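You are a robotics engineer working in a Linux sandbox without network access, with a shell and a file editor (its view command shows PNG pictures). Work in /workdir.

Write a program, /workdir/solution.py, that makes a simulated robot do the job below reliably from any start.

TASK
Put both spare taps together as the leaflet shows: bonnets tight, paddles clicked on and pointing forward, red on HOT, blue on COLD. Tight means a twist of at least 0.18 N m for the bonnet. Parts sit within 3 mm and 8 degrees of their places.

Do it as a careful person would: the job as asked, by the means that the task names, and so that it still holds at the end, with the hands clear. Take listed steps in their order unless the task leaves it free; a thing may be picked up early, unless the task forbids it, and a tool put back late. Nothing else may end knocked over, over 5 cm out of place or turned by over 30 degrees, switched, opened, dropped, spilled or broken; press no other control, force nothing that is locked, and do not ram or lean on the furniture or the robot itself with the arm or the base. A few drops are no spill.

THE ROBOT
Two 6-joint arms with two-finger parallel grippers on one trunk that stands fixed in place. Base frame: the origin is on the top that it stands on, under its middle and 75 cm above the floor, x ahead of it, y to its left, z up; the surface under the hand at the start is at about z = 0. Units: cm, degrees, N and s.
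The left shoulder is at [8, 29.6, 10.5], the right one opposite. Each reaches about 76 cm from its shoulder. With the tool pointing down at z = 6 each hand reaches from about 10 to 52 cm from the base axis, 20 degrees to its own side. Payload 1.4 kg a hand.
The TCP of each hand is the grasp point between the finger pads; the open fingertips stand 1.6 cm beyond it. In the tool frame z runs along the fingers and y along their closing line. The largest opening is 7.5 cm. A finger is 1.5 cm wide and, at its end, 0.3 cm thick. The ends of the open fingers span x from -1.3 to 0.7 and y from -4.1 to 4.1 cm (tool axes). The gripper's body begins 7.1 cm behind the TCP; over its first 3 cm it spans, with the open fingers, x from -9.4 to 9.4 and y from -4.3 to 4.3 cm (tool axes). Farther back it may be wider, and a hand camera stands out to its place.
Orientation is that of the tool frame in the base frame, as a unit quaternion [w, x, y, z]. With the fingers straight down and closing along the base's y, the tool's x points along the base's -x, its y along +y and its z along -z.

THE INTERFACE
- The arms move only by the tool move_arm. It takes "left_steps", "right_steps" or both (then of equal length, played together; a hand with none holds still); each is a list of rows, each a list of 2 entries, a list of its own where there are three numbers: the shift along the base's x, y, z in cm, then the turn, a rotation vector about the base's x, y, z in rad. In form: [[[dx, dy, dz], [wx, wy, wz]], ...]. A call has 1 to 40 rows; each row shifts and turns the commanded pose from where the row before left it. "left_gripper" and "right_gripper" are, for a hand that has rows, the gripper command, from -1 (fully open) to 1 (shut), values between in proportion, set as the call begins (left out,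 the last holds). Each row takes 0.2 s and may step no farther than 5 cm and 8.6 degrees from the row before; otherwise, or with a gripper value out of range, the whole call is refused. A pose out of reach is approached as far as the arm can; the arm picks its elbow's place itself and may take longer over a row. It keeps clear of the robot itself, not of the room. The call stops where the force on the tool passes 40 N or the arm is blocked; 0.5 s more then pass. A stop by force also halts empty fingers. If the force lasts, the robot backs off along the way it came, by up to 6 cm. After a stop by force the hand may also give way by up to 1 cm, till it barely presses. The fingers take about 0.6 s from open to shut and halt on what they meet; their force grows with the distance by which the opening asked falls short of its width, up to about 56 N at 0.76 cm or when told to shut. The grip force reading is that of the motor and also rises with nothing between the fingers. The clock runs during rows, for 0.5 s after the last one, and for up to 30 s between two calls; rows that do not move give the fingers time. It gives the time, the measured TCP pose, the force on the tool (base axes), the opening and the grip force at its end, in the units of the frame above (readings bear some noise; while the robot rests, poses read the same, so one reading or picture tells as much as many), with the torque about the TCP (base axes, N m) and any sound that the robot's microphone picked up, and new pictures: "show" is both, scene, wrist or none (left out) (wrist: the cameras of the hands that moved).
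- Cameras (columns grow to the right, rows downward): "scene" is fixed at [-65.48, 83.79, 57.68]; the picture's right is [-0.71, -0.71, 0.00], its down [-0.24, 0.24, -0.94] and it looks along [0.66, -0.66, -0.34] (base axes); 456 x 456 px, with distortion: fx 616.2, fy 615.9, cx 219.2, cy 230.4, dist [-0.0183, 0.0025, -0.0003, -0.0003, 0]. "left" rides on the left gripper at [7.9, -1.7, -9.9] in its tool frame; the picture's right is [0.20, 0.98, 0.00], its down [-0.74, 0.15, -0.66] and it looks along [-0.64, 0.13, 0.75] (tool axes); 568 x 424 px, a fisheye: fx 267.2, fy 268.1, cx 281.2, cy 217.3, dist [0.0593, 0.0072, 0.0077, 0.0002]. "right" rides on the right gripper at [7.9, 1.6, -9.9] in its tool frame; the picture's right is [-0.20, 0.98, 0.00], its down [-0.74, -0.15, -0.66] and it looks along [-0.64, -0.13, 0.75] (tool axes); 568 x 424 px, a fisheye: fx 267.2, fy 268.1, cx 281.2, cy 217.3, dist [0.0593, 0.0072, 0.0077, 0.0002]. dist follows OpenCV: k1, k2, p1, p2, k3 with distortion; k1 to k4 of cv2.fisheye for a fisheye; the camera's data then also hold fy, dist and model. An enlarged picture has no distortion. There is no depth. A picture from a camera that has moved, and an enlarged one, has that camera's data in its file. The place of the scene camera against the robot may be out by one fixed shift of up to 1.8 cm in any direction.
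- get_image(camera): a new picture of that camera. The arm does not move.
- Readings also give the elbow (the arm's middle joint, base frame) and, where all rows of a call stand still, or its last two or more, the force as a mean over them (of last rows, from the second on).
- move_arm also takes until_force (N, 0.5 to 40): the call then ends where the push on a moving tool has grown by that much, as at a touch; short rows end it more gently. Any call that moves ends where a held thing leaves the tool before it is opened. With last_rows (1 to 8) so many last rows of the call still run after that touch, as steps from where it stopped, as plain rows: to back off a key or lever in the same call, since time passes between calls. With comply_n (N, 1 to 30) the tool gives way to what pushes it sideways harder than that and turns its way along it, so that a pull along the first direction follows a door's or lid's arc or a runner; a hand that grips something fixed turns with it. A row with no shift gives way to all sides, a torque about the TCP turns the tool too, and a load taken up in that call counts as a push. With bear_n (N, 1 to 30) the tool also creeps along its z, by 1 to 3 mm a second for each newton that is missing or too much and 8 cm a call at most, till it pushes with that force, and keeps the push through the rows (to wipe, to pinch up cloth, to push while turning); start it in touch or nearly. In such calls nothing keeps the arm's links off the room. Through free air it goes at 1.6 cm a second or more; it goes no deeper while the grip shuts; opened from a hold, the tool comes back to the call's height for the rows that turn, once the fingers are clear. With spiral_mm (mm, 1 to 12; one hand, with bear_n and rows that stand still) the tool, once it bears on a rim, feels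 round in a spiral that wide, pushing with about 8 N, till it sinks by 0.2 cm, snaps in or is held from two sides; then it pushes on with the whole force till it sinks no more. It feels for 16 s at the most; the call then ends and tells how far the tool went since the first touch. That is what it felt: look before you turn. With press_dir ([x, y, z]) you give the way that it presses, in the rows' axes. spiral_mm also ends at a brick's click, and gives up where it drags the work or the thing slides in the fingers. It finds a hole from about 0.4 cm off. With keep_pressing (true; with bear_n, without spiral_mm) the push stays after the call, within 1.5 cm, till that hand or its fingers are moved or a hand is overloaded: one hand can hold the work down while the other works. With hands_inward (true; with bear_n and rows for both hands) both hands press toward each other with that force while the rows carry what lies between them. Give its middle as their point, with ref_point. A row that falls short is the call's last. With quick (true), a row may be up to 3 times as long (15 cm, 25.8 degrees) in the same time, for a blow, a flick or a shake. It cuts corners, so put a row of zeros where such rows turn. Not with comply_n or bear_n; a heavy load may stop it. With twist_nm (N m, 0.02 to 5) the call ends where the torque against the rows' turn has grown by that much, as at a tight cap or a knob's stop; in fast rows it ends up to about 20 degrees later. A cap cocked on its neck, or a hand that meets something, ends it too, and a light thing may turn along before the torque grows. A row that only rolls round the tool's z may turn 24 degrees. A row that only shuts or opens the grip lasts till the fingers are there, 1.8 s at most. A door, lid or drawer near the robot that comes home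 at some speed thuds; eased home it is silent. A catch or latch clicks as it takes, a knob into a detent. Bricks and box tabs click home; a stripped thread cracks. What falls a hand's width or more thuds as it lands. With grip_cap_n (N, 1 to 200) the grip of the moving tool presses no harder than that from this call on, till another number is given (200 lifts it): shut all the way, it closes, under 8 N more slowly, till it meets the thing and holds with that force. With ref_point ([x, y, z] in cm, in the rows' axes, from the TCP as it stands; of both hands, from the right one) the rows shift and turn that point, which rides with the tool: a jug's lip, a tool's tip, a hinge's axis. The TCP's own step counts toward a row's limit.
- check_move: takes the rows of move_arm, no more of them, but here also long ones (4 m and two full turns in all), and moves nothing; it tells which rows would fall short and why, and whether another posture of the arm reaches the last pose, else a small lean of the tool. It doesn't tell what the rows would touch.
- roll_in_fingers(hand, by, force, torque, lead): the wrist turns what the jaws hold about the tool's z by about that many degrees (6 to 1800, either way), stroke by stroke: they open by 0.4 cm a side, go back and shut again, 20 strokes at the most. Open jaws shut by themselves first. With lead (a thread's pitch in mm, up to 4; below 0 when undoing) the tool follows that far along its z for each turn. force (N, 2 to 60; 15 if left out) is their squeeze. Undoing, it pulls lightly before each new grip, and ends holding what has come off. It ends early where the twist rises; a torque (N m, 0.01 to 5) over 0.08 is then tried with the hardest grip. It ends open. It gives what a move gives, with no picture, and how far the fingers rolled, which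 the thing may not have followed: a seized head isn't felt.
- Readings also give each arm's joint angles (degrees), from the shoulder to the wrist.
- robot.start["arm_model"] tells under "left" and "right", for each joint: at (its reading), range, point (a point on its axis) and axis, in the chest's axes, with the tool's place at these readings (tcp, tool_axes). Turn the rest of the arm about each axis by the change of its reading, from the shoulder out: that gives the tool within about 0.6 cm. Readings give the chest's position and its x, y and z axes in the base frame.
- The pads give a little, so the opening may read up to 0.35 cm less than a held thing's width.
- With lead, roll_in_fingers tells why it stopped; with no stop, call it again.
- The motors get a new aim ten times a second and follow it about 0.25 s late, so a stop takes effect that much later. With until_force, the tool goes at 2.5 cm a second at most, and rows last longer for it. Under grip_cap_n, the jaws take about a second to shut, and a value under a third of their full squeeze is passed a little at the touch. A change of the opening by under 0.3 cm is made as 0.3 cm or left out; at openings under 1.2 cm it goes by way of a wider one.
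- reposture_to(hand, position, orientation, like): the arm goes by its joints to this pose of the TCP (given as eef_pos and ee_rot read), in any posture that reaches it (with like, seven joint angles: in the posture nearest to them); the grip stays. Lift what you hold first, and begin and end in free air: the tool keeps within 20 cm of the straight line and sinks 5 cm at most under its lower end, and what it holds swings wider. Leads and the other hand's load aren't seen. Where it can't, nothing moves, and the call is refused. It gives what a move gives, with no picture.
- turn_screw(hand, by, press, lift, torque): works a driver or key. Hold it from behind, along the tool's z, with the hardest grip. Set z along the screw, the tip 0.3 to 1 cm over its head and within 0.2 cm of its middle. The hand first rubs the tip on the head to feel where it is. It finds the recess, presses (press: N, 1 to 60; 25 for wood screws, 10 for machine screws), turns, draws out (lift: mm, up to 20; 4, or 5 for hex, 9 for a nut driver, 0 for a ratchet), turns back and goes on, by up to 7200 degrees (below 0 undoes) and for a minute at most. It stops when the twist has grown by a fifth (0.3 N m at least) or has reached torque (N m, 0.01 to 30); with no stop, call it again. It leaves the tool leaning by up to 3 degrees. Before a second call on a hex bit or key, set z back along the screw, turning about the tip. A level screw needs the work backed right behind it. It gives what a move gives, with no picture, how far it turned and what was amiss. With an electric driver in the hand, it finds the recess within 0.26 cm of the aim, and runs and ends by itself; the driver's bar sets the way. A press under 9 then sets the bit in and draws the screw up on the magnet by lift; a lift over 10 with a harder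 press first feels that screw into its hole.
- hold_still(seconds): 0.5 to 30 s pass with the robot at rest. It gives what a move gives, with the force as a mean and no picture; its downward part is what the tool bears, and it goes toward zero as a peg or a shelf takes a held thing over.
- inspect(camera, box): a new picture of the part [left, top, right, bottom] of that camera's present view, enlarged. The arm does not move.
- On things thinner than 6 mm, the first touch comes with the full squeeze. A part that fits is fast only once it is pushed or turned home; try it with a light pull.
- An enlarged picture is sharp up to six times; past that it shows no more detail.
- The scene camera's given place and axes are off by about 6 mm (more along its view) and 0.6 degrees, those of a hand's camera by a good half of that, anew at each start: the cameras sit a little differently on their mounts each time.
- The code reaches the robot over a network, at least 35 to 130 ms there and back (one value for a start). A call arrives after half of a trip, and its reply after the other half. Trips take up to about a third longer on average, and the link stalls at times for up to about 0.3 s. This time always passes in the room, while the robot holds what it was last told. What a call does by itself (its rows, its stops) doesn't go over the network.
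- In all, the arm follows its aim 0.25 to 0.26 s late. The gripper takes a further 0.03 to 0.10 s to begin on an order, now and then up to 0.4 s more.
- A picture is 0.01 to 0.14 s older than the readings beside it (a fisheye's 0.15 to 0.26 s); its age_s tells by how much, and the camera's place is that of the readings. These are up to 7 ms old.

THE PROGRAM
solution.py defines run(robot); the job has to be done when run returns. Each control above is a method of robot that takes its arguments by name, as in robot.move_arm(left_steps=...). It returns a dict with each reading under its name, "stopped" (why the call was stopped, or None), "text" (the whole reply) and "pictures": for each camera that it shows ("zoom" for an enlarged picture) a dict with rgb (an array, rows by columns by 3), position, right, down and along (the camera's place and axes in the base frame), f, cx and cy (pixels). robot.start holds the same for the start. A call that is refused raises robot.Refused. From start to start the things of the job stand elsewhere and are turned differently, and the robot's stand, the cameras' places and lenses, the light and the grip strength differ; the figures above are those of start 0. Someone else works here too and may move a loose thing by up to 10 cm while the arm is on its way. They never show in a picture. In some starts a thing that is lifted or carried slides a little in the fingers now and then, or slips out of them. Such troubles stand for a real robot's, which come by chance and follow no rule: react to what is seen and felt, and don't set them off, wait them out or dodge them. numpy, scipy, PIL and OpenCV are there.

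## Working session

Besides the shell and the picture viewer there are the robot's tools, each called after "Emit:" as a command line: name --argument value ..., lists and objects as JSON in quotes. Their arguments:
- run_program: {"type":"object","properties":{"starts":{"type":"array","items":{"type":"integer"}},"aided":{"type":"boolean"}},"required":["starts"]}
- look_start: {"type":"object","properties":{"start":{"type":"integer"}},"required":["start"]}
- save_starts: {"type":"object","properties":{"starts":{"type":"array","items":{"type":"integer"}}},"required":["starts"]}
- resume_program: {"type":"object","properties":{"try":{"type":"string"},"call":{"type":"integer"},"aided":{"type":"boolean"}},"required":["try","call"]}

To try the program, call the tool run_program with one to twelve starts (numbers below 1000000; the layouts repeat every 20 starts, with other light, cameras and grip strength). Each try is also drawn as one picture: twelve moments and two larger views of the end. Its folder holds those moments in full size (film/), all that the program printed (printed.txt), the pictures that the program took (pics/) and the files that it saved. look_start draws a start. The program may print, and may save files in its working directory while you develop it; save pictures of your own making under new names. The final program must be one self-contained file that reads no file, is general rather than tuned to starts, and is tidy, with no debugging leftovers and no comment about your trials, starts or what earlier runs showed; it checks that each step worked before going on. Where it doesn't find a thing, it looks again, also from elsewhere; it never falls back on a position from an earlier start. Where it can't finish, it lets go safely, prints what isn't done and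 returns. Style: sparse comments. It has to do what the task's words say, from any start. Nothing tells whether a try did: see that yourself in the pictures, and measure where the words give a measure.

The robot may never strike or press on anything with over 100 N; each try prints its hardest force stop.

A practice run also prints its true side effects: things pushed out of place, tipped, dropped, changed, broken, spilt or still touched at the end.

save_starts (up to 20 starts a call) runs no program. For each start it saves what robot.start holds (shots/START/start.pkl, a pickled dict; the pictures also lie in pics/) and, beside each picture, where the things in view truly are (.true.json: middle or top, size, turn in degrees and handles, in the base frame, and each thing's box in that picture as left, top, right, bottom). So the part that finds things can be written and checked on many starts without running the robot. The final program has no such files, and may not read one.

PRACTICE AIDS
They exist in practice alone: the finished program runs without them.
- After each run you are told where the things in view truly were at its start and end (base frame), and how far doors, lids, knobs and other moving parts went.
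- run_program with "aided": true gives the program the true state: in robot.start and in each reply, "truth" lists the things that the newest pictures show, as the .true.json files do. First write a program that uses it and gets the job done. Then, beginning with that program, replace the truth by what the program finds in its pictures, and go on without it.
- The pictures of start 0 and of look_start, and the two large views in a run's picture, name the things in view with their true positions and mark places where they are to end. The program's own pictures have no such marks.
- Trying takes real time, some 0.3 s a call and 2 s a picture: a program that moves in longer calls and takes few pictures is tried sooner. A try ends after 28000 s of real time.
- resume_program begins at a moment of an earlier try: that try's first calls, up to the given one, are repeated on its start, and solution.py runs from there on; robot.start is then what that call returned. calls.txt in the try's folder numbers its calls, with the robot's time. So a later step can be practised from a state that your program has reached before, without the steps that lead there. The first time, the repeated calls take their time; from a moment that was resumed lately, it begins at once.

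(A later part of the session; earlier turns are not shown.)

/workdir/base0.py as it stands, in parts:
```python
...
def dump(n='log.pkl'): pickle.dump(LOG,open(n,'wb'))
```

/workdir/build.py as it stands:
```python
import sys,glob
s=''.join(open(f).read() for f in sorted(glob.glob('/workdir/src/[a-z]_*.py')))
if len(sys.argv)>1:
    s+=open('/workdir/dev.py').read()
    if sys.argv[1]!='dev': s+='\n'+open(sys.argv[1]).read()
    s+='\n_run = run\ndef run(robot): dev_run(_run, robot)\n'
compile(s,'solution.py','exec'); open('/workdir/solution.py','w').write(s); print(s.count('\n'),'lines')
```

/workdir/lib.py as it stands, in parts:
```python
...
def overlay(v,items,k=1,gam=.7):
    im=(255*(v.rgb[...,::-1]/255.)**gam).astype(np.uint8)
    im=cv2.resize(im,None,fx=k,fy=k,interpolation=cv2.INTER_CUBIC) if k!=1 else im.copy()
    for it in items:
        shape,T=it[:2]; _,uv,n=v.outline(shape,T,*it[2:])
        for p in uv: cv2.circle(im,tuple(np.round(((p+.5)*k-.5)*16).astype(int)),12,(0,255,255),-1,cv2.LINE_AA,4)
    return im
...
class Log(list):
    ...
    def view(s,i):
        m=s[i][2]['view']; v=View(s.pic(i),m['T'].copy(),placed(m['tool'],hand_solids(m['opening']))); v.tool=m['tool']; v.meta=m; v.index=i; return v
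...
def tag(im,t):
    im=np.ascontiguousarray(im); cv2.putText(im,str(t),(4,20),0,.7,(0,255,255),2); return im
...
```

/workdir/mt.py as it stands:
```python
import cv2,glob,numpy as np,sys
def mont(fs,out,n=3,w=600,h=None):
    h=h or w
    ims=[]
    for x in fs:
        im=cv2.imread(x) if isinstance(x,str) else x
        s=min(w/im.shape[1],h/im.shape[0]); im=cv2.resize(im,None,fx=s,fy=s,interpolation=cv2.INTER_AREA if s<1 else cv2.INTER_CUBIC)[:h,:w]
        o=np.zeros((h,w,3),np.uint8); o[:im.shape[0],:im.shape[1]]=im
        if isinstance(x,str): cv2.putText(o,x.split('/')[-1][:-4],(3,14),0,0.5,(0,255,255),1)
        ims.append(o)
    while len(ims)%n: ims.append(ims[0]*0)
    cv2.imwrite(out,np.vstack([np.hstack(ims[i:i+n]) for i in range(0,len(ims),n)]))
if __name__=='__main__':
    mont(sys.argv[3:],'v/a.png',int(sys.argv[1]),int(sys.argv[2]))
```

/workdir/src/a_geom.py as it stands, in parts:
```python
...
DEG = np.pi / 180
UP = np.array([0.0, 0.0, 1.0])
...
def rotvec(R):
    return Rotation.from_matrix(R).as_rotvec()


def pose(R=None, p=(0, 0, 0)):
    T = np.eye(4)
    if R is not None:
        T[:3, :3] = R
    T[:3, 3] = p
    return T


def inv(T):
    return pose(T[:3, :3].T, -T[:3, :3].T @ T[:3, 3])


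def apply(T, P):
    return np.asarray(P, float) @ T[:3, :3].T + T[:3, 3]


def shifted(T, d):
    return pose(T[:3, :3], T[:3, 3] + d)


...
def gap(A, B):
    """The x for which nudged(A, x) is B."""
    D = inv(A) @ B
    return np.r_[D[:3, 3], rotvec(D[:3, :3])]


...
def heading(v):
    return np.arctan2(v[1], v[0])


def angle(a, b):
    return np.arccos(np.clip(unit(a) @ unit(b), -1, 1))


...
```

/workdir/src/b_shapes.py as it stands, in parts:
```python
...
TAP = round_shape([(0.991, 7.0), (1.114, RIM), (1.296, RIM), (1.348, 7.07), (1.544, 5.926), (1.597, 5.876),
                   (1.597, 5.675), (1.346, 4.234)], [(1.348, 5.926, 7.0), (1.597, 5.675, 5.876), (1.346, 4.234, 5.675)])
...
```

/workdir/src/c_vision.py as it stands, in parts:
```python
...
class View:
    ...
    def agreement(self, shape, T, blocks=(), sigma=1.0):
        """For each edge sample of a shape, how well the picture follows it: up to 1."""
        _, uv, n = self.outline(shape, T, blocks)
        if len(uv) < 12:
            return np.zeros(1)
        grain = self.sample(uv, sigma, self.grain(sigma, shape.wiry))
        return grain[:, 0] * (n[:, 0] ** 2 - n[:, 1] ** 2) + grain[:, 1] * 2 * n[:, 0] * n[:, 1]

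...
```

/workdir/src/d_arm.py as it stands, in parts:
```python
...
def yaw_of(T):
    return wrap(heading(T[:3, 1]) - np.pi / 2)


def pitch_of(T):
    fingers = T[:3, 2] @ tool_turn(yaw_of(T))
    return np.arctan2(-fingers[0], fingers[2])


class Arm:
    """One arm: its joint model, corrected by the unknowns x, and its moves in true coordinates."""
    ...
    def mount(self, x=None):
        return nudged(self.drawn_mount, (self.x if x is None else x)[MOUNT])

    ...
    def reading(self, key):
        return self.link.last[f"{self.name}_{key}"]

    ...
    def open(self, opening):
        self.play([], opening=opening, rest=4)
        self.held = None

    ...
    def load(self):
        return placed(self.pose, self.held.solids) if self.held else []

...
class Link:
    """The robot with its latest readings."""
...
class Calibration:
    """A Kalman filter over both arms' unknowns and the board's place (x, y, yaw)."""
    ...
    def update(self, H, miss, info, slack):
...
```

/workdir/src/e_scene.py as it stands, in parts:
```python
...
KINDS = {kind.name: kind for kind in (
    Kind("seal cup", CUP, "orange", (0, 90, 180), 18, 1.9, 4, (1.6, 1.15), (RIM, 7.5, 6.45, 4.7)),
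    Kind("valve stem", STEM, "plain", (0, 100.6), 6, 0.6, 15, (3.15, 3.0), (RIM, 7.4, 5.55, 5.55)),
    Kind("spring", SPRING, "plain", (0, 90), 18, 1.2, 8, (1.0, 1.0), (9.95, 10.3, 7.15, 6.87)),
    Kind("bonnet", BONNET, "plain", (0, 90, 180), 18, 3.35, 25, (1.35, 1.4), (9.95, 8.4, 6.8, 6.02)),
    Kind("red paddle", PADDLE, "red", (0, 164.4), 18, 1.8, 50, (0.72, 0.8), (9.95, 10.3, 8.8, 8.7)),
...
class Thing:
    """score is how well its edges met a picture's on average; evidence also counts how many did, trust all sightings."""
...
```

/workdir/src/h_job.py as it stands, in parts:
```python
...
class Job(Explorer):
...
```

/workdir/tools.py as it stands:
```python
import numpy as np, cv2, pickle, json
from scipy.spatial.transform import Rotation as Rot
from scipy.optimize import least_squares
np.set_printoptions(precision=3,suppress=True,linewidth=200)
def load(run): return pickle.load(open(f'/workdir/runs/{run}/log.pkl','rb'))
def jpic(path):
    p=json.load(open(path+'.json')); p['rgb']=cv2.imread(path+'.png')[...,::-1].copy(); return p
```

```bash
cd /workdir; cat src/b_shapes.py src/c_vision.py
```

```text
# ---------------------------------------------------------------- shapes
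# An edge sample is a row of point, tangent and kind. The side that is lighter, redder or bluer
# lies to the left of the tangent. A TEXTURE sample has a sure direction but no sure place.

LIGHT, RED, BLUE, ANY, TEXTURE = range(5)


def line(a, b, n, kind=ANY):
    a, b = np.array(a, float), np.array(b, float)
    t = 0.04 + 0.92 * (np.arange(n) + 0.5) / n
    return np.c_[a + t[:, None] * (b - a), np.tile(unit(b - a), (n, 1)), np.full(n, kind)]


def chain(corners, step, kind=ANY):
    corners = np.array(corners, float)
    return np.vstack([line(a, b, int(norm(b - a) / step) + 1, kind) for a, b in zip(corners, corners[1:])])


def rectangle(x0, x1, y0, y1, z, step, kind):
    return chain([(x0, y0, z), (x1, y0, z), (x1, y1, z), (x0, y1, z), (x0, y0, z)], step, kind)


def ring(r, z, step=0.12, kind=ANY, way=1):
    n = int(2 * np.pi * r / step)
    a = np.arange(n) * 2 * np.pi / n
    c, s = np.cos(a), np.sin(a)
    return np.c_[r * c, r * s, z + 0 * a, -way * s, way * c, 0 * a, np.full(n, kind)]


def moved(T, edges):
    return np.c_[apply(T, edges[:, :3]), edges[:, 3:6] @ T[:3, :3].T, edges[:, 6]]


class Shape:
    """Fixed edges, round walls (radius, foot, top) about z, and further solids."""
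    wiry = False

    def __init__(self, edges, walls=(), solids=()):
        self.fixed = np.vstack(edges)
        self.walls = walls
        self.solids = [cylinder(*w) for w in walls] + list(solids)

    def edges(self, eye):
        found = [self.fixed]
        far = np.hypot(eye[0], eye[1])
        for r, z0, z1 in self.walls:
            if far > 1.5 * r:
                for a in heading(eye) + np.array([1, -1]) * np.arccos(r / far):
                    x, y = r * np.cos(a), r * np.sin(a)
                    found.append(chain([(x, y, z0), (x, y, z1)], 0.12))
        found = np.vstack(found)
        return found[~hidden(found[:, :3], eye, self.solids, -0.025)]


class Coil(Shape):
    """Wire wound about z: a texture on its outside, and on its inside where that shows through an end."""
    wiry = True

    def __init__(self, outer, inner, length):
        turns = np.linspace(0.1, length - 0.08, 8)
        super().__init__([ring(outer, z, 0.12, ANY if z in turns[[0, -1]] else TEXTURE) for z in turns]
                         + [ring(inner + 0.04, z) for z in (0.02, length)], [(outer, turns[0], turns[-1])])
        self.lining, self.inner, self.length = np.vstack([ring(inner, z, 0.12, TEXTURE) for z in turns]), inner, length

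    def edges(self, eye):
        sight = eye - self.lining[:, :3]
        exits = self.lining[:, :3] + sight * ((np.clip(eye[2], 0, self.length) - self.lining[:, 2]) / sight[:, 2])[:, None]
        return np.vstack([super().edges(eye), self.lining[norm(exits[:, :2]) < self.inner - 0.03]])


def round_shape(rings, walls):
    return Shape([ring(*r) for r in rings], walls)


BOARD_TOP = 0.5
RIM = 7.12
TAPS = {"HOT": np.array([-0.215, 5.0, 0]), "COLD": np.array([-0.215, -5.0, 0])}
HOLDER_SOLIDS = [box(-5, 5, -10, 10, 0, 1.7), box(2.9, 3.8, -8.5, 8.5, 0, 5.85)] + [
    solid for x, y, _ in TAPS.values()
    for solid in (cylinder(1.35, 4.2, RIM, x, y), cylinder(1.65, 5.75, 6.05, x, y),
                  cylinder(0.55, 2.6, 4.2, x, y), box(x, 3, y - 0.7, y + 0.7, 4.2, 5.6))]
TAP_WALL = [solid for a in np.arange(12) * np.pi / 6 for solid in placed(pose(turn(a * UP)), [box(1.05, 1.3, -0.35, 0.35, 4.2, 7.05)])]
LABELS = np.vstack([rectangle(-4.586, -2.757, 2.188, 7.802, 1.66, 0.35, RED),
                    rectangle(-4.586, -2.757, -7.802, -2.188, 1.66, 0.35, BLUE),
                    line((3.737, -8, 5.8), (3.737, 8, 5.8), 30, LIGHT)])
BOARD = np.vstack([rectangle(-12.45, 12.45, 28.885, -28.885, BOARD_TOP, 0.9, LIGHT),
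                   rectangle(-12.067, -10.844, -6.023, 6.023, BOARD_TOP, 0.6, LIGHT)])
BORE = ring(0.992, 7.046, 0.2, LIGHT, -1)

FINGER = np.array([(0.70, 0.30, 1.35), (0.74, 0.757, -1.31), (0.78, 2.22, -4.85),
                   (0.65, 0.0, 1.45), (-0.58, -0.035, 1.26), (-4.31, 0.15, -3.06)])
FINGER_PARTS = [
    [(0.66, 0, 1.55), (0.68, 0.28, 1.55), (-0.56, 0, 1.55), (-0.56, 0.28, 1.55),
     (0.74, 0.03, -1.3), (0.74, 0.76, -1.3), (-2.85, 0.08, -1.3), (-2.85, 0.6, -1.3)],
    [(0.74, 0.03, -1.3), (0.74, 0.76, -1.3), (-2.85, 0.08, -1.3), (-2.85, 0.6, -1.3),
     (0.78, 0.2, -4.85), (0.78, 2.22, -4.85), (-6.2, 0.2, -4.85), (-6.2, 1.2, -4.85)],
    [(0.8, 0.2, -4.85), (0.8, 2.3, -4.85), (-6.2, 0.2, -4.0), (-9.4, 0.2, -4.85), (-9.4, 0.8, -4.85),
     (0.8, 0.2, -7.1), (0.8, 2.3, -7.1), (-9.4, 0.2, -6), (-9.4, 0.8, -6)]]
FINGER_SOLIDS = {s: [hull(np.array(p) * [1, s, 1]) for p in FINGER_PARTS] for s in (1, -1)}
PALM = box(-9.4, 1.1, -4.5, 4.5, -10, -5.8)


def hand_solids(opening):
    return [PALM] + [solid for s in (1, -1) for solid in placed(pose(p=(0, s * opening / 2, 0)), FINGER_SOLIDS[s])]


def finger_outline(opening):
    """The outline of the open fingers as the hand's own camera sees it."""
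    found = []
    for s in (1, -1):
        tip, kink, root, pad, heel, back = (FINGER + [0, opening / 2, 0]) * [1, s, 1]
        for corners in ((tip, kink, root), (back, heel, pad)):
            found.append(chain(corners[::s], 0.12, LIGHT))
        found.append(line(*[pad + [0, s * 0.02, 0], pad + [0, s * 0.08, 0]][::s], 4, LIGHT))
    return Shape(found)


def paddle_shape():
    top = np.array([(0.6, -0.6, 1.38), (2.6, -1.7, 1.0), (4.99, -1.385, 0.43),
                    (4.99, 1.385, 0.43), (2.6, 1.7, 1.0), (0.6, 0.6, 1.38)])
    low = top - 0.37 * UP
    edges = [ring(0.9, 0.108), ring(0.9, 1.5), ring(0.8, 1.6), chain(top, 0.14), chain(low, 0.14), chain(top[[1, 4]], 0.2)]
    return Shape(edges, [(0.9, 0.108, 1.5)], [hull(np.vstack([top[i], low[i]])) for i in ([0, 1, 4, 5], [1, 2, 3, 4])])


CUP = round_shape([(0.955, 0.143), (0.955, 0.54), (0.955, 1.907), (0.905, 1.966), (0.62, 1.966), (0.497, 1.84)],
                  [(0.955, 0.143, 1.84)])
STEM = round_shape([(0.85, 1.09), (0.85, 1.337), (0.3, 4.29), (0.2, 4.395), (0.46, 0.03)],
                   [(0.85, 1.09, 1.337), (0.3, 1.337, 4.29), (0.46, 0.03, 1.09)])
SPRING = Coil(0.595, 0.46, 1.42)
BONNET = round_shape([(1.38, 0.02), (1.69, 0.02), (1.695, 2.55), (1.645, 2.61), (0.373, 2.575)], [(1.69, 0.02, 2.55)])
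PADDLE = paddle_shape()
TAP = round_shape([(0.991, 7.0), (1.114, RIM), (1.296, RIM), (1.348, 7.07), (1.544, 5.926), (1.597, 5.876),
                   (1.597, 5.675), (1.346, 4.234)], [(1.348, 5.926, 7.0), (1.597, 5.675, 5.876), (1.346, 4.234, 5.675)])
SOCKET = round_shape([(1.0, 0.0), (1.0, 0.82), (0.5, 0.82)], [(1.0, 0.0, 0.82)])
PEG = round_shape([(0.3, 0.0), (0.3, 0.6)], [(0.3, 0.0, 0.6)])

# ---------------------------------------------------------------- vision

def chroma(rgb):
    grey = rgb.mean(-1, keepdims=True)
    return (rgb - grey) / (grey + 15)


class View:
    """A picture, its lens, the camera's pose T, and the solids that block its sight."""

    def __init__(self, picture, T, blocks=()):
        self.rgb = np.ascontiguousarray(picture["rgb"])
        self.size = np.array(self.rgb.shape[1::-1])
        self.f = np.array([picture["f"], picture.get("fy", picture["f"])])
        self.c = np.array([picture["cx"], picture["cy"]])
        self.fisheye = picture.get("model") == "fisheye"
        self.k = np.array(picture.get("dist", np.zeros(4)), float)
        self.T = T
        self.blocks = list(blocks)
        self.known = np.float32(0)  # the grain of edges that are explained already
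        self.cache = {}

    @property
    def eye(self):
        return self.T[:3, 3]

    def bend(self, t):
        k, s = self.k, t * t
        if self.fisheye:
            return 1 + s * (k[0] + s * (k[1] + s * (k[2] + s * k[3])))
        return 1 + s * (k[0] + s * k[1])

    def project(self, P):
        V = (np.asarray(P, float) - self.eye) @ self.T[:3, :3]
        r = np.hypot(V[..., 0], V[..., 1]) + 1e-9
        t = np.arctan2(r, V[..., 2]).clip(0, 1.5)
        if not self.fisheye:
            t = np.tan(t)
        return V[..., :2] * (t * self.bend(t) / r)[..., None] * self.f + self.c

    def ray(self, uv):
        m = (np.asarray(uv, float) - self.c) / self.f
        t = r = norm(m) + 1e-9
        for _ in range(10):
            t = r / self.bend(t)
        if not self.fisheye:
            t = np.arctan(t)
        return np.concatenate([m * (np.sin(t) / r)[..., None], np.cos(t)[..., None]], -1) @ self.T[:3, :3].T

    def on_plane(self, uv, z):
        d = self.ray(uv)
        return self.eye + d * ((z - self.eye[2]) / np.minimum(d[..., 2], -1e-3))[..., None]

    def inside(self, uv, margin=4):
        ok = np.all((uv > margin) & (uv < self.size - 1 - margin), -1)
        return ok & (norm(uv - self.c) < 1.13 * self.f[0] - margin) if self.fisheye else ok

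    def scale(self, P):
        """Pixels per cm at a point."""
        side = unit(np.cross(P - self.eye, self.T[:3, 1])) * 0.1
        return 10 * norm(self.project(P + side) - self.project(P))

    def smooth(self, sigma):
        if sigma not in self.cache:
            self.cache[sigma] = cv2.GaussianBlur(self.rgb.astype(np.float32), (0, 0), sigma)
        return self.cache[sigma]

    def sample(self, uv, sigma, image=None):
        uv = np.asarray(uv, np.float32)
        flat = uv.reshape(-1, uv.shape[-2], 2)
        image = self.smooth(sigma) if image is None else image
        got = cv2.remap(image, flat, None, cv2.INTER_LINEAR, borderMode=cv2.BORDER_REPLICATE)
        return got.reshape(uv.shape[:-1] + (-1,))

    def grain(self, sigma, fine=False):
        """Edge direction as a double angle, of length near 1 on an edge and near 0 elsewhere; or that of fine lines."""
        if (sigma, fine) not in self.cache:
            image = self.smooth(sigma) - self.smooth(2.5 * sigma) if fine else self.smooth(sigma)
            gx, gy = (cv2.Sobel(image, -1, i, 1 - i, scale=0.125) for i in (1, 0))
            xx, yy, xy = (gx * gx).mean(2), (gy * gy).mean(2), (gx * gy).mean(2)
            floor = 6 * np.median(xx + yy) + (0.7 / sigma) ** 2
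            if fine:
                xx, yy, xy = (cv2.GaussianBlur(c, (0, 0), 1.5 * sigma) for c in (xx, yy, xy))
            grain = np.dstack([xx - yy, 2 * xy]) / (xx + yy + floor)[..., None]
            self.cache[sigma, fine] = grain - self.known * (grain * self.known).sum(2, keepdims=True).clip(0)
        return self.cache[sigma, fine]

    def outline(self, shape, T, blocks=()):
        """The edge samples of a shape at pose T that this picture shows, with pixels and normals."""
        edges = shape.edges(apply(inv(T), self.eye))
        world = moved(T, edges)
        uv = self.project(world[:, :3])
        t = unit(self.project(world[:, :3] + 0.01 * world[:, 3:6]) - uv)
        ok = self.inside(uv)
        ok[ok] = ~hidden(world[ok, :3], self.eye, self.blocks + list(blocks), 0.06)
        return edges[ok], uv[ok], np.c_[t[ok, 1], -t[ok, 0]]

    def snap(self, kinds, uv, n, reach):
        """Offsets along the normals to the nearest good edges, and where there is one."""
        s = np.arange(-reach - 1.5, reach + 1.51, 0.5)
        along = uv[:, None] + s[:, None] * n[:, None]
        t = (n[:, ::-1] * [1, -1])[:, None] * (1 if self.fisheye else 2)
        rgb = sum(self.sample(along + k * t, 0.7 if self.fisheye else 0.9) for k in (-1, 0, 1)) / 3
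        d = (rgb[:, 3:] - rgb[:, :-3]) / 1.5
        mixes = np.array([[1 / 3, 1 / 3, 1 / 3], [1, -0.5, -0.5], [-0.5, -0.5, 1], [0, 0, 0], [0, 0, 0]])
        g = np.where((kinds == ANY)[:, None], norm(d) / 3 ** 0.5, np.einsum("isc,ic->is", d, mixes[kinds.astype(int)]))
        s = s[1:-2] + 0.25
        peak = (g[:, 1:-1] >= g[:, 2:]) & (g[:, 1:-1] > g[:, :-2]) & (g[:, 1:-1] > 1.3)
        merit = peak * np.sqrt(g[:, 1:-1].clip(0)) * np.exp(-0.5 * (s[1:-1] / (0.6 * reach)) ** 2)
        i, rows = merit.argmax(1) + 1, np.arange(len(uv))
        a, b, c = g[rows, i - 1], g[rows, i], g[rows, i + 1]
        return s[i] + 0.25 * (a - c) / np.minimum(a - 2 * b + c, -1e-6), peak.any(1)

    def agreement(self, shape, T, blocks=(), sigma=1.0):
        """For each edge sample of a shape, how well the picture follows it: up to 1."""
        _, uv, n = self.outline(shape, T, blocks)
        if len(uv) < 12:
            return np.zeros(1)
        grain = self.sample(uv, sigma, self.grain(sigma, shape.wiry))
        return grain[:, 0] * (n[:, 0] ** 2 - n[:, 1] ** 2) + grain[:, 1] * 2 * n[:, 0] * n[:, 1]

    def support(self, shape, T, blocks=(), sigma=1.0):
        return float(self.agreement(shape, T, blocks, sigma).mean())

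    def tint(self, shape, T, blocks=()):
        """The median colour within a shape's outline, less its brightness."""
        uv = self.outline(shape, T, blocks)[1]
        pairs = np.random.default_rng(0).integers(len(uv), size=(2, 150))
        return np.median(chroma(self.sample(uv[pairs].mean(0), 1.5)), 0)

    def slide(self, shape, T, reach, blocks=(), sigma=1.5):
        """The best shift in the picture, up to reach pixels, of a shape's outline, and its support."""
        _, uv, n = self.outline(shape, T, blocks)
        if len(uv) < 12:
            return np.zeros(2), 0.0
        reach, step = int(reach), max(1, int(sigma))
        key = (sigma, shape.wiry, reach)
        if key not in self.cache:
            self.cache[key] = [np.pad(c, reach) for c in cv2.split(self.grain(sigma, shape.wiry))]
        cos, sin = self.cache[key]
        skip = len(uv) // 160 + 1
        total = 0
        for (u, v), (a, b) in zip(np.round(uv[::skip]).astype(int), n[::skip].astype(np.float32)):
            cut = np.s_[v:v + 2 * reach + 1:step, u:u + 2 * reach + 1:step]
            total = total + cos[cut] * (a * a - b * b) + sin[cut] * (2 * a * b)
        v, u = np.unravel_index(total.argmax(), total.shape)
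        return np.array([u, v]) * step - reach, float(total.max() / len(uv[::skip]))


def fit(views, shape, T, spread, reaches, blocks=(), prior=None):
    """Draws a shape onto the edges in the views. spread is the doubt in the prior pose, in the shape's axes.

    Gives the pose and the information matrix of the edges.
    """
    prior = T if prior is None else prior
    weight = np.diag(1 / np.square(spread)) if np.ndim(spread) == 1 else np.linalg.inv(spread)
    info = np.zeros((6, 6))
    for reach in reaches:
        pairs = []
        for view in views:
            edges, uv, n = view.outline(shape, T, blocks)
            if len(uv) > 5:
                d, ok = view.snap(edges[:, 6], uv, n, reach)
                pairs.append((view, edges[ok, :3], (uv + d[:, None] * n)[ok], n[ok]))
        if not pairs:
            break

        def misses(at):
            return np.concatenate([((v.project(apply(at, P)) - uv) * n).sum(1) for v, P, uv, n in pairs])

        base = misses(T)
        J = np.array([misses(nudged(T, d * 1e-4)) - base for d in np.eye(6)]).T / 1e-4
        x, off = np.zeros(6), gap(prior, T)
        noise = 0.8 if views[0].fisheye else 2.0
        for _ in range(6):
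            w = 1 / (1 + ((base + J @ x) / max(noise / 2.5, reach / 4)) ** 2) / noise ** 2
            info = J.T @ (w[:, None] * J)
            x = -np.linalg.solve(info + weight, J.T @ (w * base) + weight @ off)
        T = nudged(T, x)
    return T, info


def swivel(view, shape, T, reach, blocks=()):
    """Turns a shape about the eye, by up to reach pixels, to where it meets the picture's edges best."""
    eye, axis = pose(p=view.eye), view.T[:3, 2]
    tries = [about(eye, a * axis) @ T for a in np.arange(-6, 6.1, 1.5) * DEG]
    (shift, _), T = max(((view.slide(shape, t, reach, blocks, 2.0), t) for t in tries), key=lambda pair: pair[0][1])
    uv = view.outline(shape, T, blocks)[1]
    if len(uv) < 12:
        return T
    R = Rotation.align_vectors(view.ray(uv + shift), view.ray(uv))[0].as_matrix()
    return eye @ pose(R) @ inv(eye) @ T


def find_labels(view, centre, span):
    """Looks for the HOT and COLD labels round a place. Gives their match (up to 1) and the holder's pose."""
    step = 0.25
    xs, ys = (np.arange(c - s, c + s, step) for c, s in zip(centre, np.add(span, 11)))
    points = np.dstack([*np.meshgrid(xs, ys, indexing="ij"), np.full((len(xs), len(ys)), 1.66)])
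    uv = view.project(points)
    rgb = view.sample(uv, 0.7) * view.inside(uv)[..., None]
    tint = chroma(rgb)
    red, blue = (np.clip((c - 0.05) / 0.25, 0, 1).astype(np.float32) for c in (tint[..., 0], tint[..., 2] - 0.12))
    a, b = np.meshgrid(*[np.arange(-11, 11, step)] * 2, indexing="ij")
    best = (0.0, None)
    for yaw in np.arange(-30, 31, 3) * DEG:
        x, y = np.cos(yaw) * a + np.sin(yaw) * b, np.cos(yaw) * b - np.sin(yaw) * a
        matches = []
        for image, s in ((red, 1), (blue, -1)):
            out = np.maximum(np.abs(x + 3.67) - 0.92, np.abs(y - 5 * s) - 2.8)
            core, rim = out < 0, (out > 0.3) & (out < 1.2)
            matches.append(cv2.matchTemplate(image, (core / core.sum() - rim / rim.sum()).astype(np.float32), cv2.TM_CCORR))
        match = np.sqrt(matches[0].clip(0) * matches[1].clip(0))
        if match.max() > best[0]:
            i, j = np.unravel_index(match.argmax(), match.shape)
            best = (float(match.max()), pose(turn(yaw * UP), (xs[i] + 11, ys[j] + 11, 0)))
    return best
```

```bash
cd /workdir; ls runs | tail; head -20 runs/016*/calls.txt; tail -3 runs/016*/calls.txt; cat sh.py shz.py; cat lay.py | head -30; cat fake.py
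```

```text
012_start24
013_start24
014_start24
015_start24
016_start20
016_start23
016_start32
016_start34
016_start38
016_start39
==> runs/016_start20/calls.txt <==
1 2.2 s move_arm
2 2.4 s get_image
3 2.5 s inspect
4 2.7 s inspect
5 4.6 s move_arm
6 4.8 s get_image
7 4.9 s inspect
8 5.1 s inspect
9 8.2 s move_arm
10 8.3 s get_image
11 10.2 s move_arm
12 10.4 s get_image
13 13.7 s move_arm
14 13.9 s get_image
15 17.4 s move_arm
16 17.5 s get_image
17 18.1 s check_move
18 23.7 s move_arm
19 27.8 s move_arm
20 28.0 s get_image

==> runs/016_start23/calls.txt <==
1 2.2 s move_arm
2 2.2 s get_image
3 2.4 s inspect
4 2.5 s inspect
5 4.0 s move_arm
6 4.0 s get_image
7 4.1 s inspect
8 4.2 s inspect
9 7.2 s move_arm
10 7.3 s get_image
11 9.4 s move_arm
12 9.4 s get_image
13 12.2 s move_arm
14 12.2 s get_image
15 12.8 s check_move
16 17.6 s move_arm
17 21.7 s move_arm
18 21.7 s get_image
19 24.8 s move_arm
20 24.9 s get_image

==> runs/016_start32/calls.txt <==
1 2.2 s move_arm
2 2.3 s get_image
3 2.4 s inspect
4 2.5 s inspect
5 4.0 s move_arm
6 4.1 s get_image
7 4.2 s inspect
8 4.3 s inspect
9 7.4 s move_arm
10 7.5 s get_image
11 9.2 s move_arm
12 9.3 s get_image
13 12.3 s move_arm
14 12.4 s get_image
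15 12.8 s check_move
16 17.3 s move_arm
17 21.3 s move_arm
18 21.4 s get_image
19 24.6 s move_arm
20 24.7 s get_image

==> runs/016_start34/calls.txt <==
1 2.2 s move_arm
2 2.3 s get_image
3 2.4 s inspect
4 2.5 s inspect
5 4.0 s move_arm
6 4.1 s get_image
7 4.2 s inspect
8 4.4 s inspect
9 7.5 s move_arm
10 7.5 s get_image
11 10.1 s move_arm
12 10.2 s get_image
13 13.2 s move_arm
14 13.2 s get_image
15 17.1 s move_arm
16 21.2 s move_arm
17 21.2 s get_image
18 24.5 s move_arm
19 24.6 s get_image
20 29.1 s move_arm

==> runs/016_start38/calls.txt <==
1 2.2 s move_arm
2 2.3 s get_image
3 2.4 s inspect
4 2.6 s inspect
5 5.3 s move_arm
6 5.4 s get_image
7 5.5 s inspect
8 5.7 s inspect
9 8.8 s move_arm
10 8.9 s get_image
11 10.6 s move_arm
12 10.7 s get_image
13 14.1 s move_arm
14 14.2 s get_image
15 17.6 s move_arm
16 17.7 s get_image
17 23.4 s move_arm
18 23.7 s check_move
19 27.0 s move_arm
20 27.1 s get_image

==> runs/016_start39/calls.txt <==
1 2.2 s move_arm
2 2.3 s get_image
3 2.5 s inspect
4 2.6 s inspect
5 4.2 s move_arm
6 4.2 s get_image
7 4.4 s inspect
8 4.5 s inspect
9 7.6 s move_arm
10 7.7 s get_image
11 9.4 s move_arm
12 9.5 s get_image
13 12.3 s move_arm
14 12.4 s get_image
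15 15.2 s move_arm
16 15.3 s get_image
17 15.8 s check_move
18 20.6 s move_arm
19 24.8 s move_arm
20 24.9 s get_image
from lib import *
import sys
# sh.py RUN NCOL WIDTH idx...
L=Log(sys.argv[1]); ims=[]
for i in sys.argv[4:]:
    p=L.pic(int(i)); ims.append(tag((255*(p['rgb'][...,::-1]/255.)**.7).astype(np.uint8),i))
mont(ims,'v/a.png',int(sys.argv[2]),int(sys.argv[3]))
from lib import *
import sys
# shz.py RUN NCOL WIDTH python-slice-or-list over zoom views
L=Log(sys.argv[1]); ii=[i for i in L.views() if L[i][0]=='inspect']; sel=[]
for a in sys.argv[4:]:
    r=eval(f'ii[{a}]'); sel+=r if isinstance(r,list) else [r]
print(sel); mont([tag(bgr(L.view(i)),i) for i in sel],'v/a.png',int(sys.argv[2]),int(sys.argv[3]))
import json,pickle,glob
import numpy as np
def layout(s):
    th={}
    for c in ['scene','left','right']:
        for t in json.load(open(f'/workdir/shots/{s}/pics/000_{c}.true.json'))['things']:
            th[(t['name'],tuple(t['centre']))]=t
    return list(th.values())
if __name__=='__main__':
    for s in range(20):
        L=layout(s); h=[t for t in L if t['name']=='tap holder'][0]['centre']
        o=f'{s:2d} hy={h[1]:.0f} '
        for n,k in (('seal cup','C'),('valve stem','V'),('spring','S'),('bonnet','B'),('red paddle','R'),('blue paddle','U')):
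            o+=k+':'+' '.join(f"({t['centre'][0]:.0f},{t['centre'][1]:.0f}"+(f" y{t['yaw']-90:.0f}" if 'paddle' in n else '')+(f" t{t['tilt']}" if t['tilt'] else '')+")" for t in L if t['name']==n)+' '
        print(o)
    print(sorted({t['name'] for s in range(20) for t in layout(s)}))
    print(layout(2)[0])
from lib import *
from lay import layout
np.set_printoptions(precision=2,suppress=True,linewidth=200)
class Fake:
    class Refused(Exception): pass
    def __init__(s,n):
        s.start=pickle.load(open(f'/workdir/shots/{n}/start.pkl','rb')); s.state={k:v for k,v in s.start.items()}; s.t=0
        lk=Link(s); s.m={h:Arm(lk,h) for h in SIDE}; s.lk=lk
        for a in s.m.values(): a.x[:]=0
        s.checks=0
    def move_arm(s,**k):
        for h,a in s.m.items():
            if h+'_steps' in k:
                T=a.read_pose
                for d,w in k[h+'_steps']:
                    assert norm(d)<=5 and norm(w)<=8.6*DEG
                    T=pose(turn(w)@T[:3,:3],T[:3,3]+d); s.t+=.2
                q=a.solve(T)
                j=np.zeros(7); j[JOINTS]=q/DEG
                s.lk.last.update({h+'_joint angles':j,h+'_eef_pos':T[:3,3],h+'_ee_rot':np.roll(Rotation.from_matrix(T[:3,:3]).as_quat(),1)})
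                if h+'_gripper' in k: s.lk.last[h+'_opening']=(1-k[h+'_gripper'])*3.75
        s.t+=.6; s.lk.last['time_s']=round(s.t,1)
        return dict(s.lk.last,stopped=None,text='')
    def check_move(s,**k):
        s.checks+=1
        for h,a in s.m.items():
            if h+'_steps' in k:
                T=a.read_pose; assert len(k[h+'_steps'])<=40
                for d,w in k[h+'_steps']:
                    T=pose(turn(w)@T[:3,:3],T[:3,3]+d)
                    c=apply(T,(7.9,-1.6*a.side,-9.95))-a.base; w=apply(T,(-4.4,0,-16.6))-a.base; u=unit(w*[1,1,0])
                    if c@u<9.2 and abs(np.cross(u,c)[2])<5.5 and c[2]<22 or np.hypot(*c[:2])<6.5: return dict(text="body")
        return dict(text='every row is in reach')
    def inspect(s,camera,box): return dict(s.lk.last,pictures={'zoom':s.start['pictures'][camera]})
    def get_image(s,camera): return dict(s.lk.last,pictures={camera:s.start['pictures'][camera]})tail: option used in invalid context -- 3
```

```bash
cd /workdir; df -h . | tail -1; du -sh runs; ls -la runs/016_start20; ls runs/016_start20/pics | wc -l; du -sh runs/016_start20/*; python3 lay.py | head -21; cat exp/common.py | head -60
```

```text
/dev/vda        252G  2.2G   79G   3% /
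624M	runs
total 12508
drwxr-xr-x  4 agent agent     4096 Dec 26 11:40 .
drwxr-xr-x 24 agent agent     4096 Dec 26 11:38 ..
-rw-r--r--  1 agent agent      916 Jan  1  1970 calls.txt
drwxr-xr-x  2 agent agent     4096 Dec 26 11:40 film
-rw-r--r--  1 agent agent  1059493 Jan  1  1970 film.png
-rw-r--r--  1 agent agent 11666819 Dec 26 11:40 log.pkl
drwxr-xr-x  2 agent agent     4096 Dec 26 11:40 pics
-rw-r--r--  1 agent agent       72 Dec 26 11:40 printed.txt
-rw-r--r--  1 agent agent    49365 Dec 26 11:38 solution.py
66
4.0K	runs/016_start20/calls.txt
2.1M	runs/016_start20/film
1.1M	runs/016_start20/film.png
12M	runs/016_start20/log.pkl
11M	runs/016_start20/pics
4.0K	runs/016_start20/printed.txt
52K	runs/016_start20/solution.py
 0 hy=2 C:(18,-1) (24,-17) V:(17,34) (17,-16) S:(27,32 t90) (18,3) B:(33,17) (30,-13) R:(30,-22 y-102) U:(32,29 y-13) 
 1 hy=2 C:(18,10) (17,-15) V:(16,22) (20,-9) S:(25,23) (19,5) B:(30,17) (33,-14) R:(26,-24 y-28) U:(30,32 y-199 t7) 
 2 hy=-8 C:(20,3) (33,-34) V:(17,24) (27,-34) S:(19,19) B:(29,10) (31,-26) R:(19,-10 y-236) U:(34,21 y89 t7) 
 3 hy=-8 C:(18,-7) (17,3) V:(40,24) (22,-21) S:(24,13) (31,-28) B:(32,9) (32,-22) R:(28,-33 y-65) U:(22,27 y13) 
 4 hy=-8 C:(18,3) (26,-23) V:(18,26) S:(17,14) (22,-29) B:(31,10) (30,-23) R:(32,-32 y-265) U:(30,22 y-203 t7) 
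 5 hy=2 C:(25,17) (21,17) V:(23,27) (28,-17) S:(35,26) (16,-19) B:(30,20) (30,-13) R:(19,-13 y-64) U:(20,38 y63) 
 6 hy=-8 C:(20,9) (18,-9) V:(22,26) (18,-22) S:(16,16) (24,-24) B:(30,9) (33,-26) R:(20,-30 y-180) U:(26,29 y-90) 
 7 hy=2 C:(17,8) (23,-14) V:(33,36) (19,-23) S:(17,37) (17,2) B:(29,17) (30,-13) R:(31,-19 y17) U:(27,25 y86) 
 8 hy=-8 C:(28,-22) (23,-25) V:(22,16) (26,-30) S:(24,20) (20,-30) B:(32,10) (32,-25) R:(19,-15 y-259) U:(30,20 y-112 t5) 
 9 hy=-8 C:(26,-24) (21,-14) V:(34,20) (22,-25) S:(24,14) B:(34,10) (30,-23) R:(32,-32 y-20) U:(15,16 y-269 t7) 
10 hy=2 C:(20,10) (21,1) V:(25,25) (22,-21) S:(35,28) (17,-13) B:(29,16) (30,-13) R:(30,-24 y-108) U:(28,34 y-237 t5) 
11 hy=2 C:(18,-15) (24,-23) V:(17,30) (31,-23) S:(32,26) (20,-9) B:(34,18) (30,-13) R:(19,-23 y-87) U:(26,26 y-171) 
12 hy=-13 C:(18,4) (20,-38) V:(25,21) (24,-34) S:(39,20) (26,-31) B:(29,3) (32,-28) R:(29,-38 y-62) U:(26,12 y-262) 
13 hy=-8 C:(19,-4) (26,6) V:(17,13) (23,-29) S:(27,14) B:(33,7) (30,-23) R:(28,-30 y-69) U:(30,19 y-262 t5) 
14 hy=-23 C:(20,-17) V:(26,15) (24,-42) S:(27,3) B:(30,-8) (34,-41) R:(32,-46 y-180) U:(18,9 y3) 
15 hy=-23 C:(19,-21) (26,-47) V:(25,1) (20,-33) S:(30,14) (25,-41) B:(28,-9) (30,-40) R:(32,-46 y-180) U:(22,13 y78) 
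16 hy=2 C:(17,2) (19,-7) V:(27,28) (19,-23) S:(34,29) (18,-15) B:(28,16) (31,-12) R:(27,-19 y-107) U:(21,33 y-244 t6) 
17 hy=-8 C:(21,-1) (17,4) V:(18,22) (21,-18) S:(32,18) (24,-22) B:(30,7) (30,-22) R:(27,-31 y-148) U:(26,19 y-78) 
18 hy=12 C:(17,22) (20,18) V:(25,33) (20,-12) S:(16,45) B:(29,26) (29,-6) R:(32,-12 y-180) U:(33,42 y69 t7) 
19 hy=-8 C:(21,-7) (17,-2) V:(32,15) (21,-3) S:(18,15) (17,-33) B:(32,10) (33,-22) R:(30,-33 y78) U:(15,25 y70) 
['blue cold water paddle', 'blue paddle', 'bonnet', 'dispenser plug', 'drip tray', 'drip tray grille', 'grey and yellow cloth', 'leaflet', 'red hot water paddle', 'red paddle', 'seal cup', 'spring', 'tap holder', 'tap kit board', 'valve stem', 'water dispenser']
HOLDER = Shape([LABELS, BOARD] + [moved(pose(p=t), BORE) for t in TAPS.values()], solids=HOLDER_SOLIDS[1:])
class X:
    def __init__(s, robot):
        s.link = Link(robot); s.arms = [Arm(s.link, h) for h in SIDE]; s.cal = Calibration(s.arms); s.found = False; s.seen = {a: 0 for a in s.arms}; s.truth = {}; s.start = robot.start; s.mem = {}
        s.keep(robot.start)
    def keep(s, r):
        t = r.get("truth") or []
        if isinstance(t, dict): t = sum((v["things"] if isinstance(v, dict) else v for v in t.values()), [])
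        for th in t:
            s.truth.setdefault(th["name"], [])
            if not any(norm(np.array(o["centre"]) - th["centre"]) < 1.5 for o in s.truth[th["name"]]): s.truth[th["name"]].append(th)
    def fingers(s):
        for a in s.arms:
            zs = [a.zoom(apply(a.pose, (0, k * 3.75, 0.3)), 2.4) for k in (1, -1)]
            print(a.name, "fingers", s.cal.see_fingers(a, [a.view(a.lens)] + zs), a.x[14:])
    def learn(s, a):
        v = a.look(); s.keep(s.link.last); g = None
        if s.seen[a] < 2:
            m, g = find_labels(v, (28, 0), (8, 25))
            if m < 0.5: print(a.name, "no labels", m); return v
            if not s.found: s.cal.place = np.r_[g[:2, 3], 0]; s.found = True
        before = inv(v.T) @ s.cal.holder; tool = inv(a.mount())
        T = s.cal.see_holder(a, v, HOLDER, guess=g)
        if T is None: print(a.name, "holder fit failed"); return v
        s.seen[a] += 1; e = gap(inv(before) @ tool, inv(inv(v.T) @ T) @ tool)
        print(a.name, "holder", round(v.support(HOLDER, T), 2), e[:3] * 10, e[3:] / DEG, s.cal.place)
        LOG[v.index][2]["view"].update(T=v.T.copy(), tool=a.pose, x=a.x.copy(), holder=T)
        return v
    def go(s, a, goal, z=13.0, **k):
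        p = a.pose; path = []
        if p[2, 3] < z - 0.5: path = a.line(shifted(p, (z - p[2, 3]) * UP)); p = path[-1]
        over = shifted(goal, max(0, z - goal[2, 3]) * UP)
        path += a.arc(p, over)
        if goal[2, 3] < z: path += a.arc(over, goal)
        r = a.move(path, **k)
        if "short" in r["text"]: print(r["text"][:400])
        return r
    def at(s, a, swing, r, z, roll=0, pitch=0):
        return a.unpolar(np.r_[-a.side * swing * DEG, r, z, -a.side * roll * DEG, 0, -pitch * DEG, 0])
    def park(s, a): s.go(a, s.at(a, -15, 20, 14))
    def survey(s, zooms=False):
        for a in s.arms:
            for c in ((45, 21, 16.5), (10, 21, 16.5), (30, 24, 14, 40), (55, 25, 14, -45), (-25, 21, 16.5)):
                s.go(a, s.at(a, *c)); s.learn(a)
                if zooms and len(c) == 3:
                    for b in ([84, 10, 284, 210], [284, 10, 484, 210]):
                        a.view(s.link.call("inspect", camera=a.name, box=b)["pictures"]["zoom"])
    def state(s, a, t=""):
        T = a.pose
        print(t, a.name, "t", s.link.last["time_s"], T[:3, 3], "lean", (T[:3, 2] + UP)[:2] / DEG, "F", a.reading("contact_force"), "M", a.reading("wrist_torque"), "open", a.opening, a.reading("finger_force"), s.link.last["stopped"])
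    def save(s, name):
        st = dict(x=[a.x for a in s.arms], held=[a.held for a in s.arms], P=s.cal.P, place=s.cal.place, last={k: v for k, v in s.link.last.items() if k != "pictures"}, start=s.start, truth=s.truth, mem=s.mem)
        pickle.dump(st, open(name + ".pkl", "wb")); print("checkpoint", name, "time", s.link.last["time_s"], "calls", sum(e[0] not in ("note", "start") for e in LOG))
    @classmethod
    def load(cls, robot, path):
        st = pickle.load(open(path, "rb"))
        class R: start = st["start"]
        s = cls(R); s.link.robot = robot; s.link.last.update(st["last"]); s.cal.P, s.cal.place = st["P"], st["place"]; s.truth = st["truth"]; s.mem = st["mem"]
        for a, x, h in zip(s.arms, st["x"], st["held"]): a.x, a.held = x, h; s.seen[a] = 5
        s.found = True; LOG.append(("start", {}, _pack(st["start"])))
```

```bash
cd /workdir; cat > dev.py <<'EOF'

# ---------------------------------------------------------------- DEV
import pickle, time, traceback
np.set_printoptions(precision=2, suppress=True, linewidth=200)
LOG = []
TRACE = open("trace.txt", "w")
NOW = {"t": 0.0, "calls": 0, "job": None}
def say(*a):
    TRACE.write(f"[{len(LOG) - 1} c{NOW['calls']} {NOW['t']:.0f}s] " + " ".join(f"{x:.2f}" if isinstance(x, float) else str(x) for x in a) + "\n"); TRACE.flush()
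_print = print
def print(*a, **k):
    say("PRINT", *a); _print(f"{NOW['t']:.0f}s", *[str(x)[:90] for x in a], **k)
def _pack(reply):
    r = dict(reply); pics = {}
    for k, p in (r.get("pictures") or {}).items():
        p = dict(p); p["png"] = cv2.imencode(".png", np.ascontiguousarray(p.pop("rgb")), [cv2.IMWRITE_PNG_COMPRESSION, 1])[1]; pics[k] = p
    r["pictures"] = pics
    return r
_call = Link.call
def _logged(self, name, **k):
    if not LOG: LOG.append(("start", {}, _pack(self.robot.start)))
    NOW["calls"] += 1
    try:
        r = _call(self, name, **k)
    except Trouble as e:
        LOG.append(("refused", k, {"why": str(e), "pictures": {}})); say("REFUSED", e); raise
    LOG.append((name, k, _pack(r)))
    NOW["t"] = self.last["time_s"]
    if r.get("stopped") or r.get("heard"): say("  stop/heard:", str(r.get("stopped"))[:70], r.get("heard"))
    return r
Link.call = _logged
def note(tag, **k):
    LOG.append(("note", dict(k, tag=tag), {"pictures": {}}))
_view = Arm.view
def _noted(self, picture, T=None):
    v = _view(self, picture, T)
    if picture is not self.lens:
        v.index = len(LOG) - 1
        LOG[-1][2]["view"] = dict(arm=self.name, T=v.T.copy(), tool=self.pose, x=self.x.copy(), opening=self.opening, q=self.joints, read=self.read_pose, t=self.link.last['time_s'], held=self.held and (self.held.kind.name, self.held.T.copy()), state=NOW["job"] and _state(NOW["job"], False), drawn=[])
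    return v
Arm.view = _noted
def _draw(view, name, T):
    LOG[view.index][2]["view"]["drawn"].append((name, T.copy()))
_see = Calibration.see_board
def _seen(self, arm, view, shape, blocks=(), guess=None):
    before = view.T.copy(); ok = _see(self, arm, view, shape, blocks, guess)
    e = gap(before @ inv(arm.mount()), arm.pose); ag = view.agreement(shape, self.board, blocks)
    LOG[view.index][2]["view"].update(T=view.T.copy(), tool=arm.pose, x=arm.x.copy(), board=self.board, ok=ok, moved=e, support=ag.mean(), n=len(ag))
    say("  board", view.index, arm.name, ok, float(ag.mean()), len(ag), "moved mm/deg", e[:3] * 10, e[3:] / DEG)
    return ok
Calibration.see_board = _seen
def _pack_thing(t): return t and (t.kind.name, t.T.copy(), t.score, t.evidence, t.trust, t.misses)
def _unpack_thing(p):
    if not p: return None
    t = Thing(KINDS[p[0]], p[1], p[2], p[3]); t.trust, t.misses = p[4:]; return t
def _state(job, full=True):
    s = dict(place=job.calibration.place.copy(), things=[_pack_thing(t) for t in job.scene.things], fitted={n: [k.name for k in l] for n, l in job.scene.fitted.items()}, hob=job.scene.holder_on_board.copy())
    if full:
        s.update(x=[a.x for a in job.arms], held=[_pack_thing(a.held) for a in job.arms], shut=[a.shut for a in job.arms], P=job.calibration.P, tight=job.tight, calls=NOW["calls"],
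                 last={k: v for k, v in job.link.last.items() if k != "pictures"}, start=NOW["start"], sweeps=job.sweeps)
    return s
def _restore(job, s):
    job.calibration.place = s["place"]; job.scene.things = [_unpack_thing(t) for t in s["things"]]; job.scene.holder_on_board = s["hob"]
    job.scene.fitted = {n: [KINDS[k] for k in l] for n, l in s["fitted"].items()}
    if "x" in s:
        job.calibration.P = s["P"]; job.tight = s["tight"]; job.sweeps = s["sweeps"]; job.link.last.update(s["last"]); NOW["calls"] = s["calls"]
        for a, x, h, sh in zip(job.arms, s["x"], s["held"], s["shut"]): a.x, a.held, a.shut = x, _unpack_thing(h), sh; job.sightings[a] = 5
def _lean(T): return round(float(angle(T[:3, 2], UP) / DEG))
def _desc(t): return t and f"{t.kind.name} {t.middle} lean {_lean(t.T)} yaw {heading(t.T[:3, 0] if abs(t.T[2, 2]) > .5 else t.T[:3, 2]) / DEG:.0f} sc {t.score:.2f}"
def _wrap(owner, name, before=None, after=None):
    f = owner[name] if isinstance(owner, dict) else getattr(owner, name)
    def g(*a, **k):
        if before: before(*a, **k)
        r = f(*a, **k)
        if after: after(r, *a, **k)
        return r
    if isinstance(owner, dict): owner[name] = g
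    else: setattr(owner, name, g)
_G = globals()
def _ck(job, action, *a):
    NOW["job"] = job; pickle.dump(_state(job), open(f"ck{NOW['calls']}.pkl", "wb")); say("==== insist", action.__name__, [getattr(x, "name", x) for x in a if not isinstance(x, np.ndarray)])
_wrap(Job, "insist", _ck)
_wrap(Job, "survey", None, lambda r, job, *a, **k: [say("  map", _desc(t), "trust", round(t.trust)) for t in job.scene.things])
def _step(s): return f"{s.arm.name} cost {s.cost:.1f} G {s.G[:3, 3]} yaw {yaw_of(s.G) / DEG:.0f} pitch {pitch_of(s.G) / DEG:.0f} {s.tap or ''}"
_wrap(Job, "choose", None, lambda r, *a, **k: say(" choose", _step(r), _desc(r.source)))
_wrap(Job, "insert", lambda job, step: say(" insert", _step(step)))
_wrap(Job, "put_down", lambda job, step: say(" put_down", _step(step)))
_wrap(Job, "recover", lambda job: say(" recover"))
_wrap(Job, "search", lambda job, kind, *a: say(" search", kind.name))
def _after_relocate(r, view, scene, thing, reach):
    say("  relocate", view.index, _desc(r), r and (r.middle - thing.middle) * 10); _draw(view, thing.kind.name, (r or thing).T)
_wrap(_G, "relocate", None, _after_relocate)
def _after_sight(r, view, scene):
    for t in r: _draw(view, t.kind.name, t.T)
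    say("  sight", view.index, "; ".join(f"{t.kind.name} {t.score:.2f}" for t in r))
_wrap(_G, "sight", None, _after_sight)
def _before_held(view, arm, *a, **k): NOW["held"] = arm.held.T.copy()
def _after_held(r, view, arm, *a, **k):
    T = arm.held.T; d = gap(pose(p=apply(NOW["held"], arm.held.kind.middle)) @ pose(NOW["held"][:3, :3]), pose(p=arm.held.middle) @ pose(T[:3, :3]))
    say("  held", view.index, r, float(arm.held.score), "open", arm.opening, "mid", arm.held.middle, "moved", (arm.held.middle - apply(NOW["held"], arm.held.kind.middle)) * 10, rotvec(T[:3, :3] @ NOW["held"][:3, :3].T) / DEG); _draw(view, arm.held.kind.name, arm.pose @ T)
_wrap(_G, "find_held", _before_held, _after_held)
def _after_tap(r, view, scene, name, tap, *a):
    arm = next(a for a in NOW["job"].arms if a.name == LOG[view.index][2]["view"]["arm"])
    say("  tap", view.index, name, "moved", (r - tap)[:3, 3] * 10, "part", arm.held and (inv(r) @ arm.pose @ arm.held.T)[:3, 3] * 10, "lean", arm.held and (arm.pose @ arm.held.T)[:2, 2] / DEG); _draw(view, "tap", r)
_wrap(_G, "find_tap", None, _after_tap)
def _after_bonnet(r, view, scene, name, tap):
    say("  bonnet", view.index, name, "moved", (r[0] - tap)[:3, 3] * 10, "height", float(r[1])); _draw(view, "tap", r[0]); _draw(view, "bonnet", shifted(r[0], r[1] * UP))
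_wrap(_G, "find_bonnet", None, _after_bonnet)
def _after_on(r, view, scene, kind, name, tap):
    say("  on_tap", view.index, r and (r.T[:3, 3], round(r.score, 2), "yaw", round(heading(-r.T[:3, 0]) / DEG, 1)))
    if r: _draw(view, kind.name, tap @ r.T)
_wrap(_G, "find_on_tap", None, _after_on)
_wrap(Arm, "lower", None, lambda r, arm, *a, **k: say("  lower left", float(r), "z", float(arm.pose[2, 3]), "F", arm.reading("contact_force")))
_wrap(Arm, "close", None, lambda r, arm, *a, **k: say("  close", arm.opening, arm.reading("finger_force"), "F", arm.reading("contact_force")))
def resume(robot, path):
    s = pickle.load(open(path, "rb")); NOW["start"] = s["start"]
    class R: start = s["start"]
    job = Job(R); job.link.robot = robot; _restore(job, s); NOW["job"] = job
    LOG.append(("start", {}, _pack(s["start"])))
    job.calibrate = lambda: None; first = job.survey
    def survey(*a, **k): job.survey = first
    if s["things"] or any(s["fitted"].values()): job.survey = survey
    return job
def dev_run(body, robot):
    t0 = time.time(); c0 = time.process_time(); NOW["start"] = robot.start
    try:
        body(robot)
    except Exception:
        say(traceback.format_exc()); _print(traceback.format_exc()[-600:])
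    finally:
        print("real", round(time.time() - t0), "cpu", round(time.process_time() - c0), "calls", NOW["calls"])
        pickle.dump(LOG, open("log.pkl", "wb"))
EOF
cat > ov.py <<'EOF'
from lib import *
import sys
# ov.py RUN NCOL WIDTH idx...   (idx with suffix r = raw)
L=Log(sys.argv[1]); ims=[]
for a in sys.argv[4:]:
    i=int(a.rstrip('r')); v=L.view(i)
    items=[] if a.endswith('r') else [(TAP if n=='tap' else KINDS[n].shape,T) for n,T in v.meta['drawn']]
    ims.append(tag(overlay(v,items),i))
mont(ims,'v/a.png',int(sys.argv[2]),int(sys.argv[3]))
EOF
python3 build.py dev
```

```text
1964 lines
```

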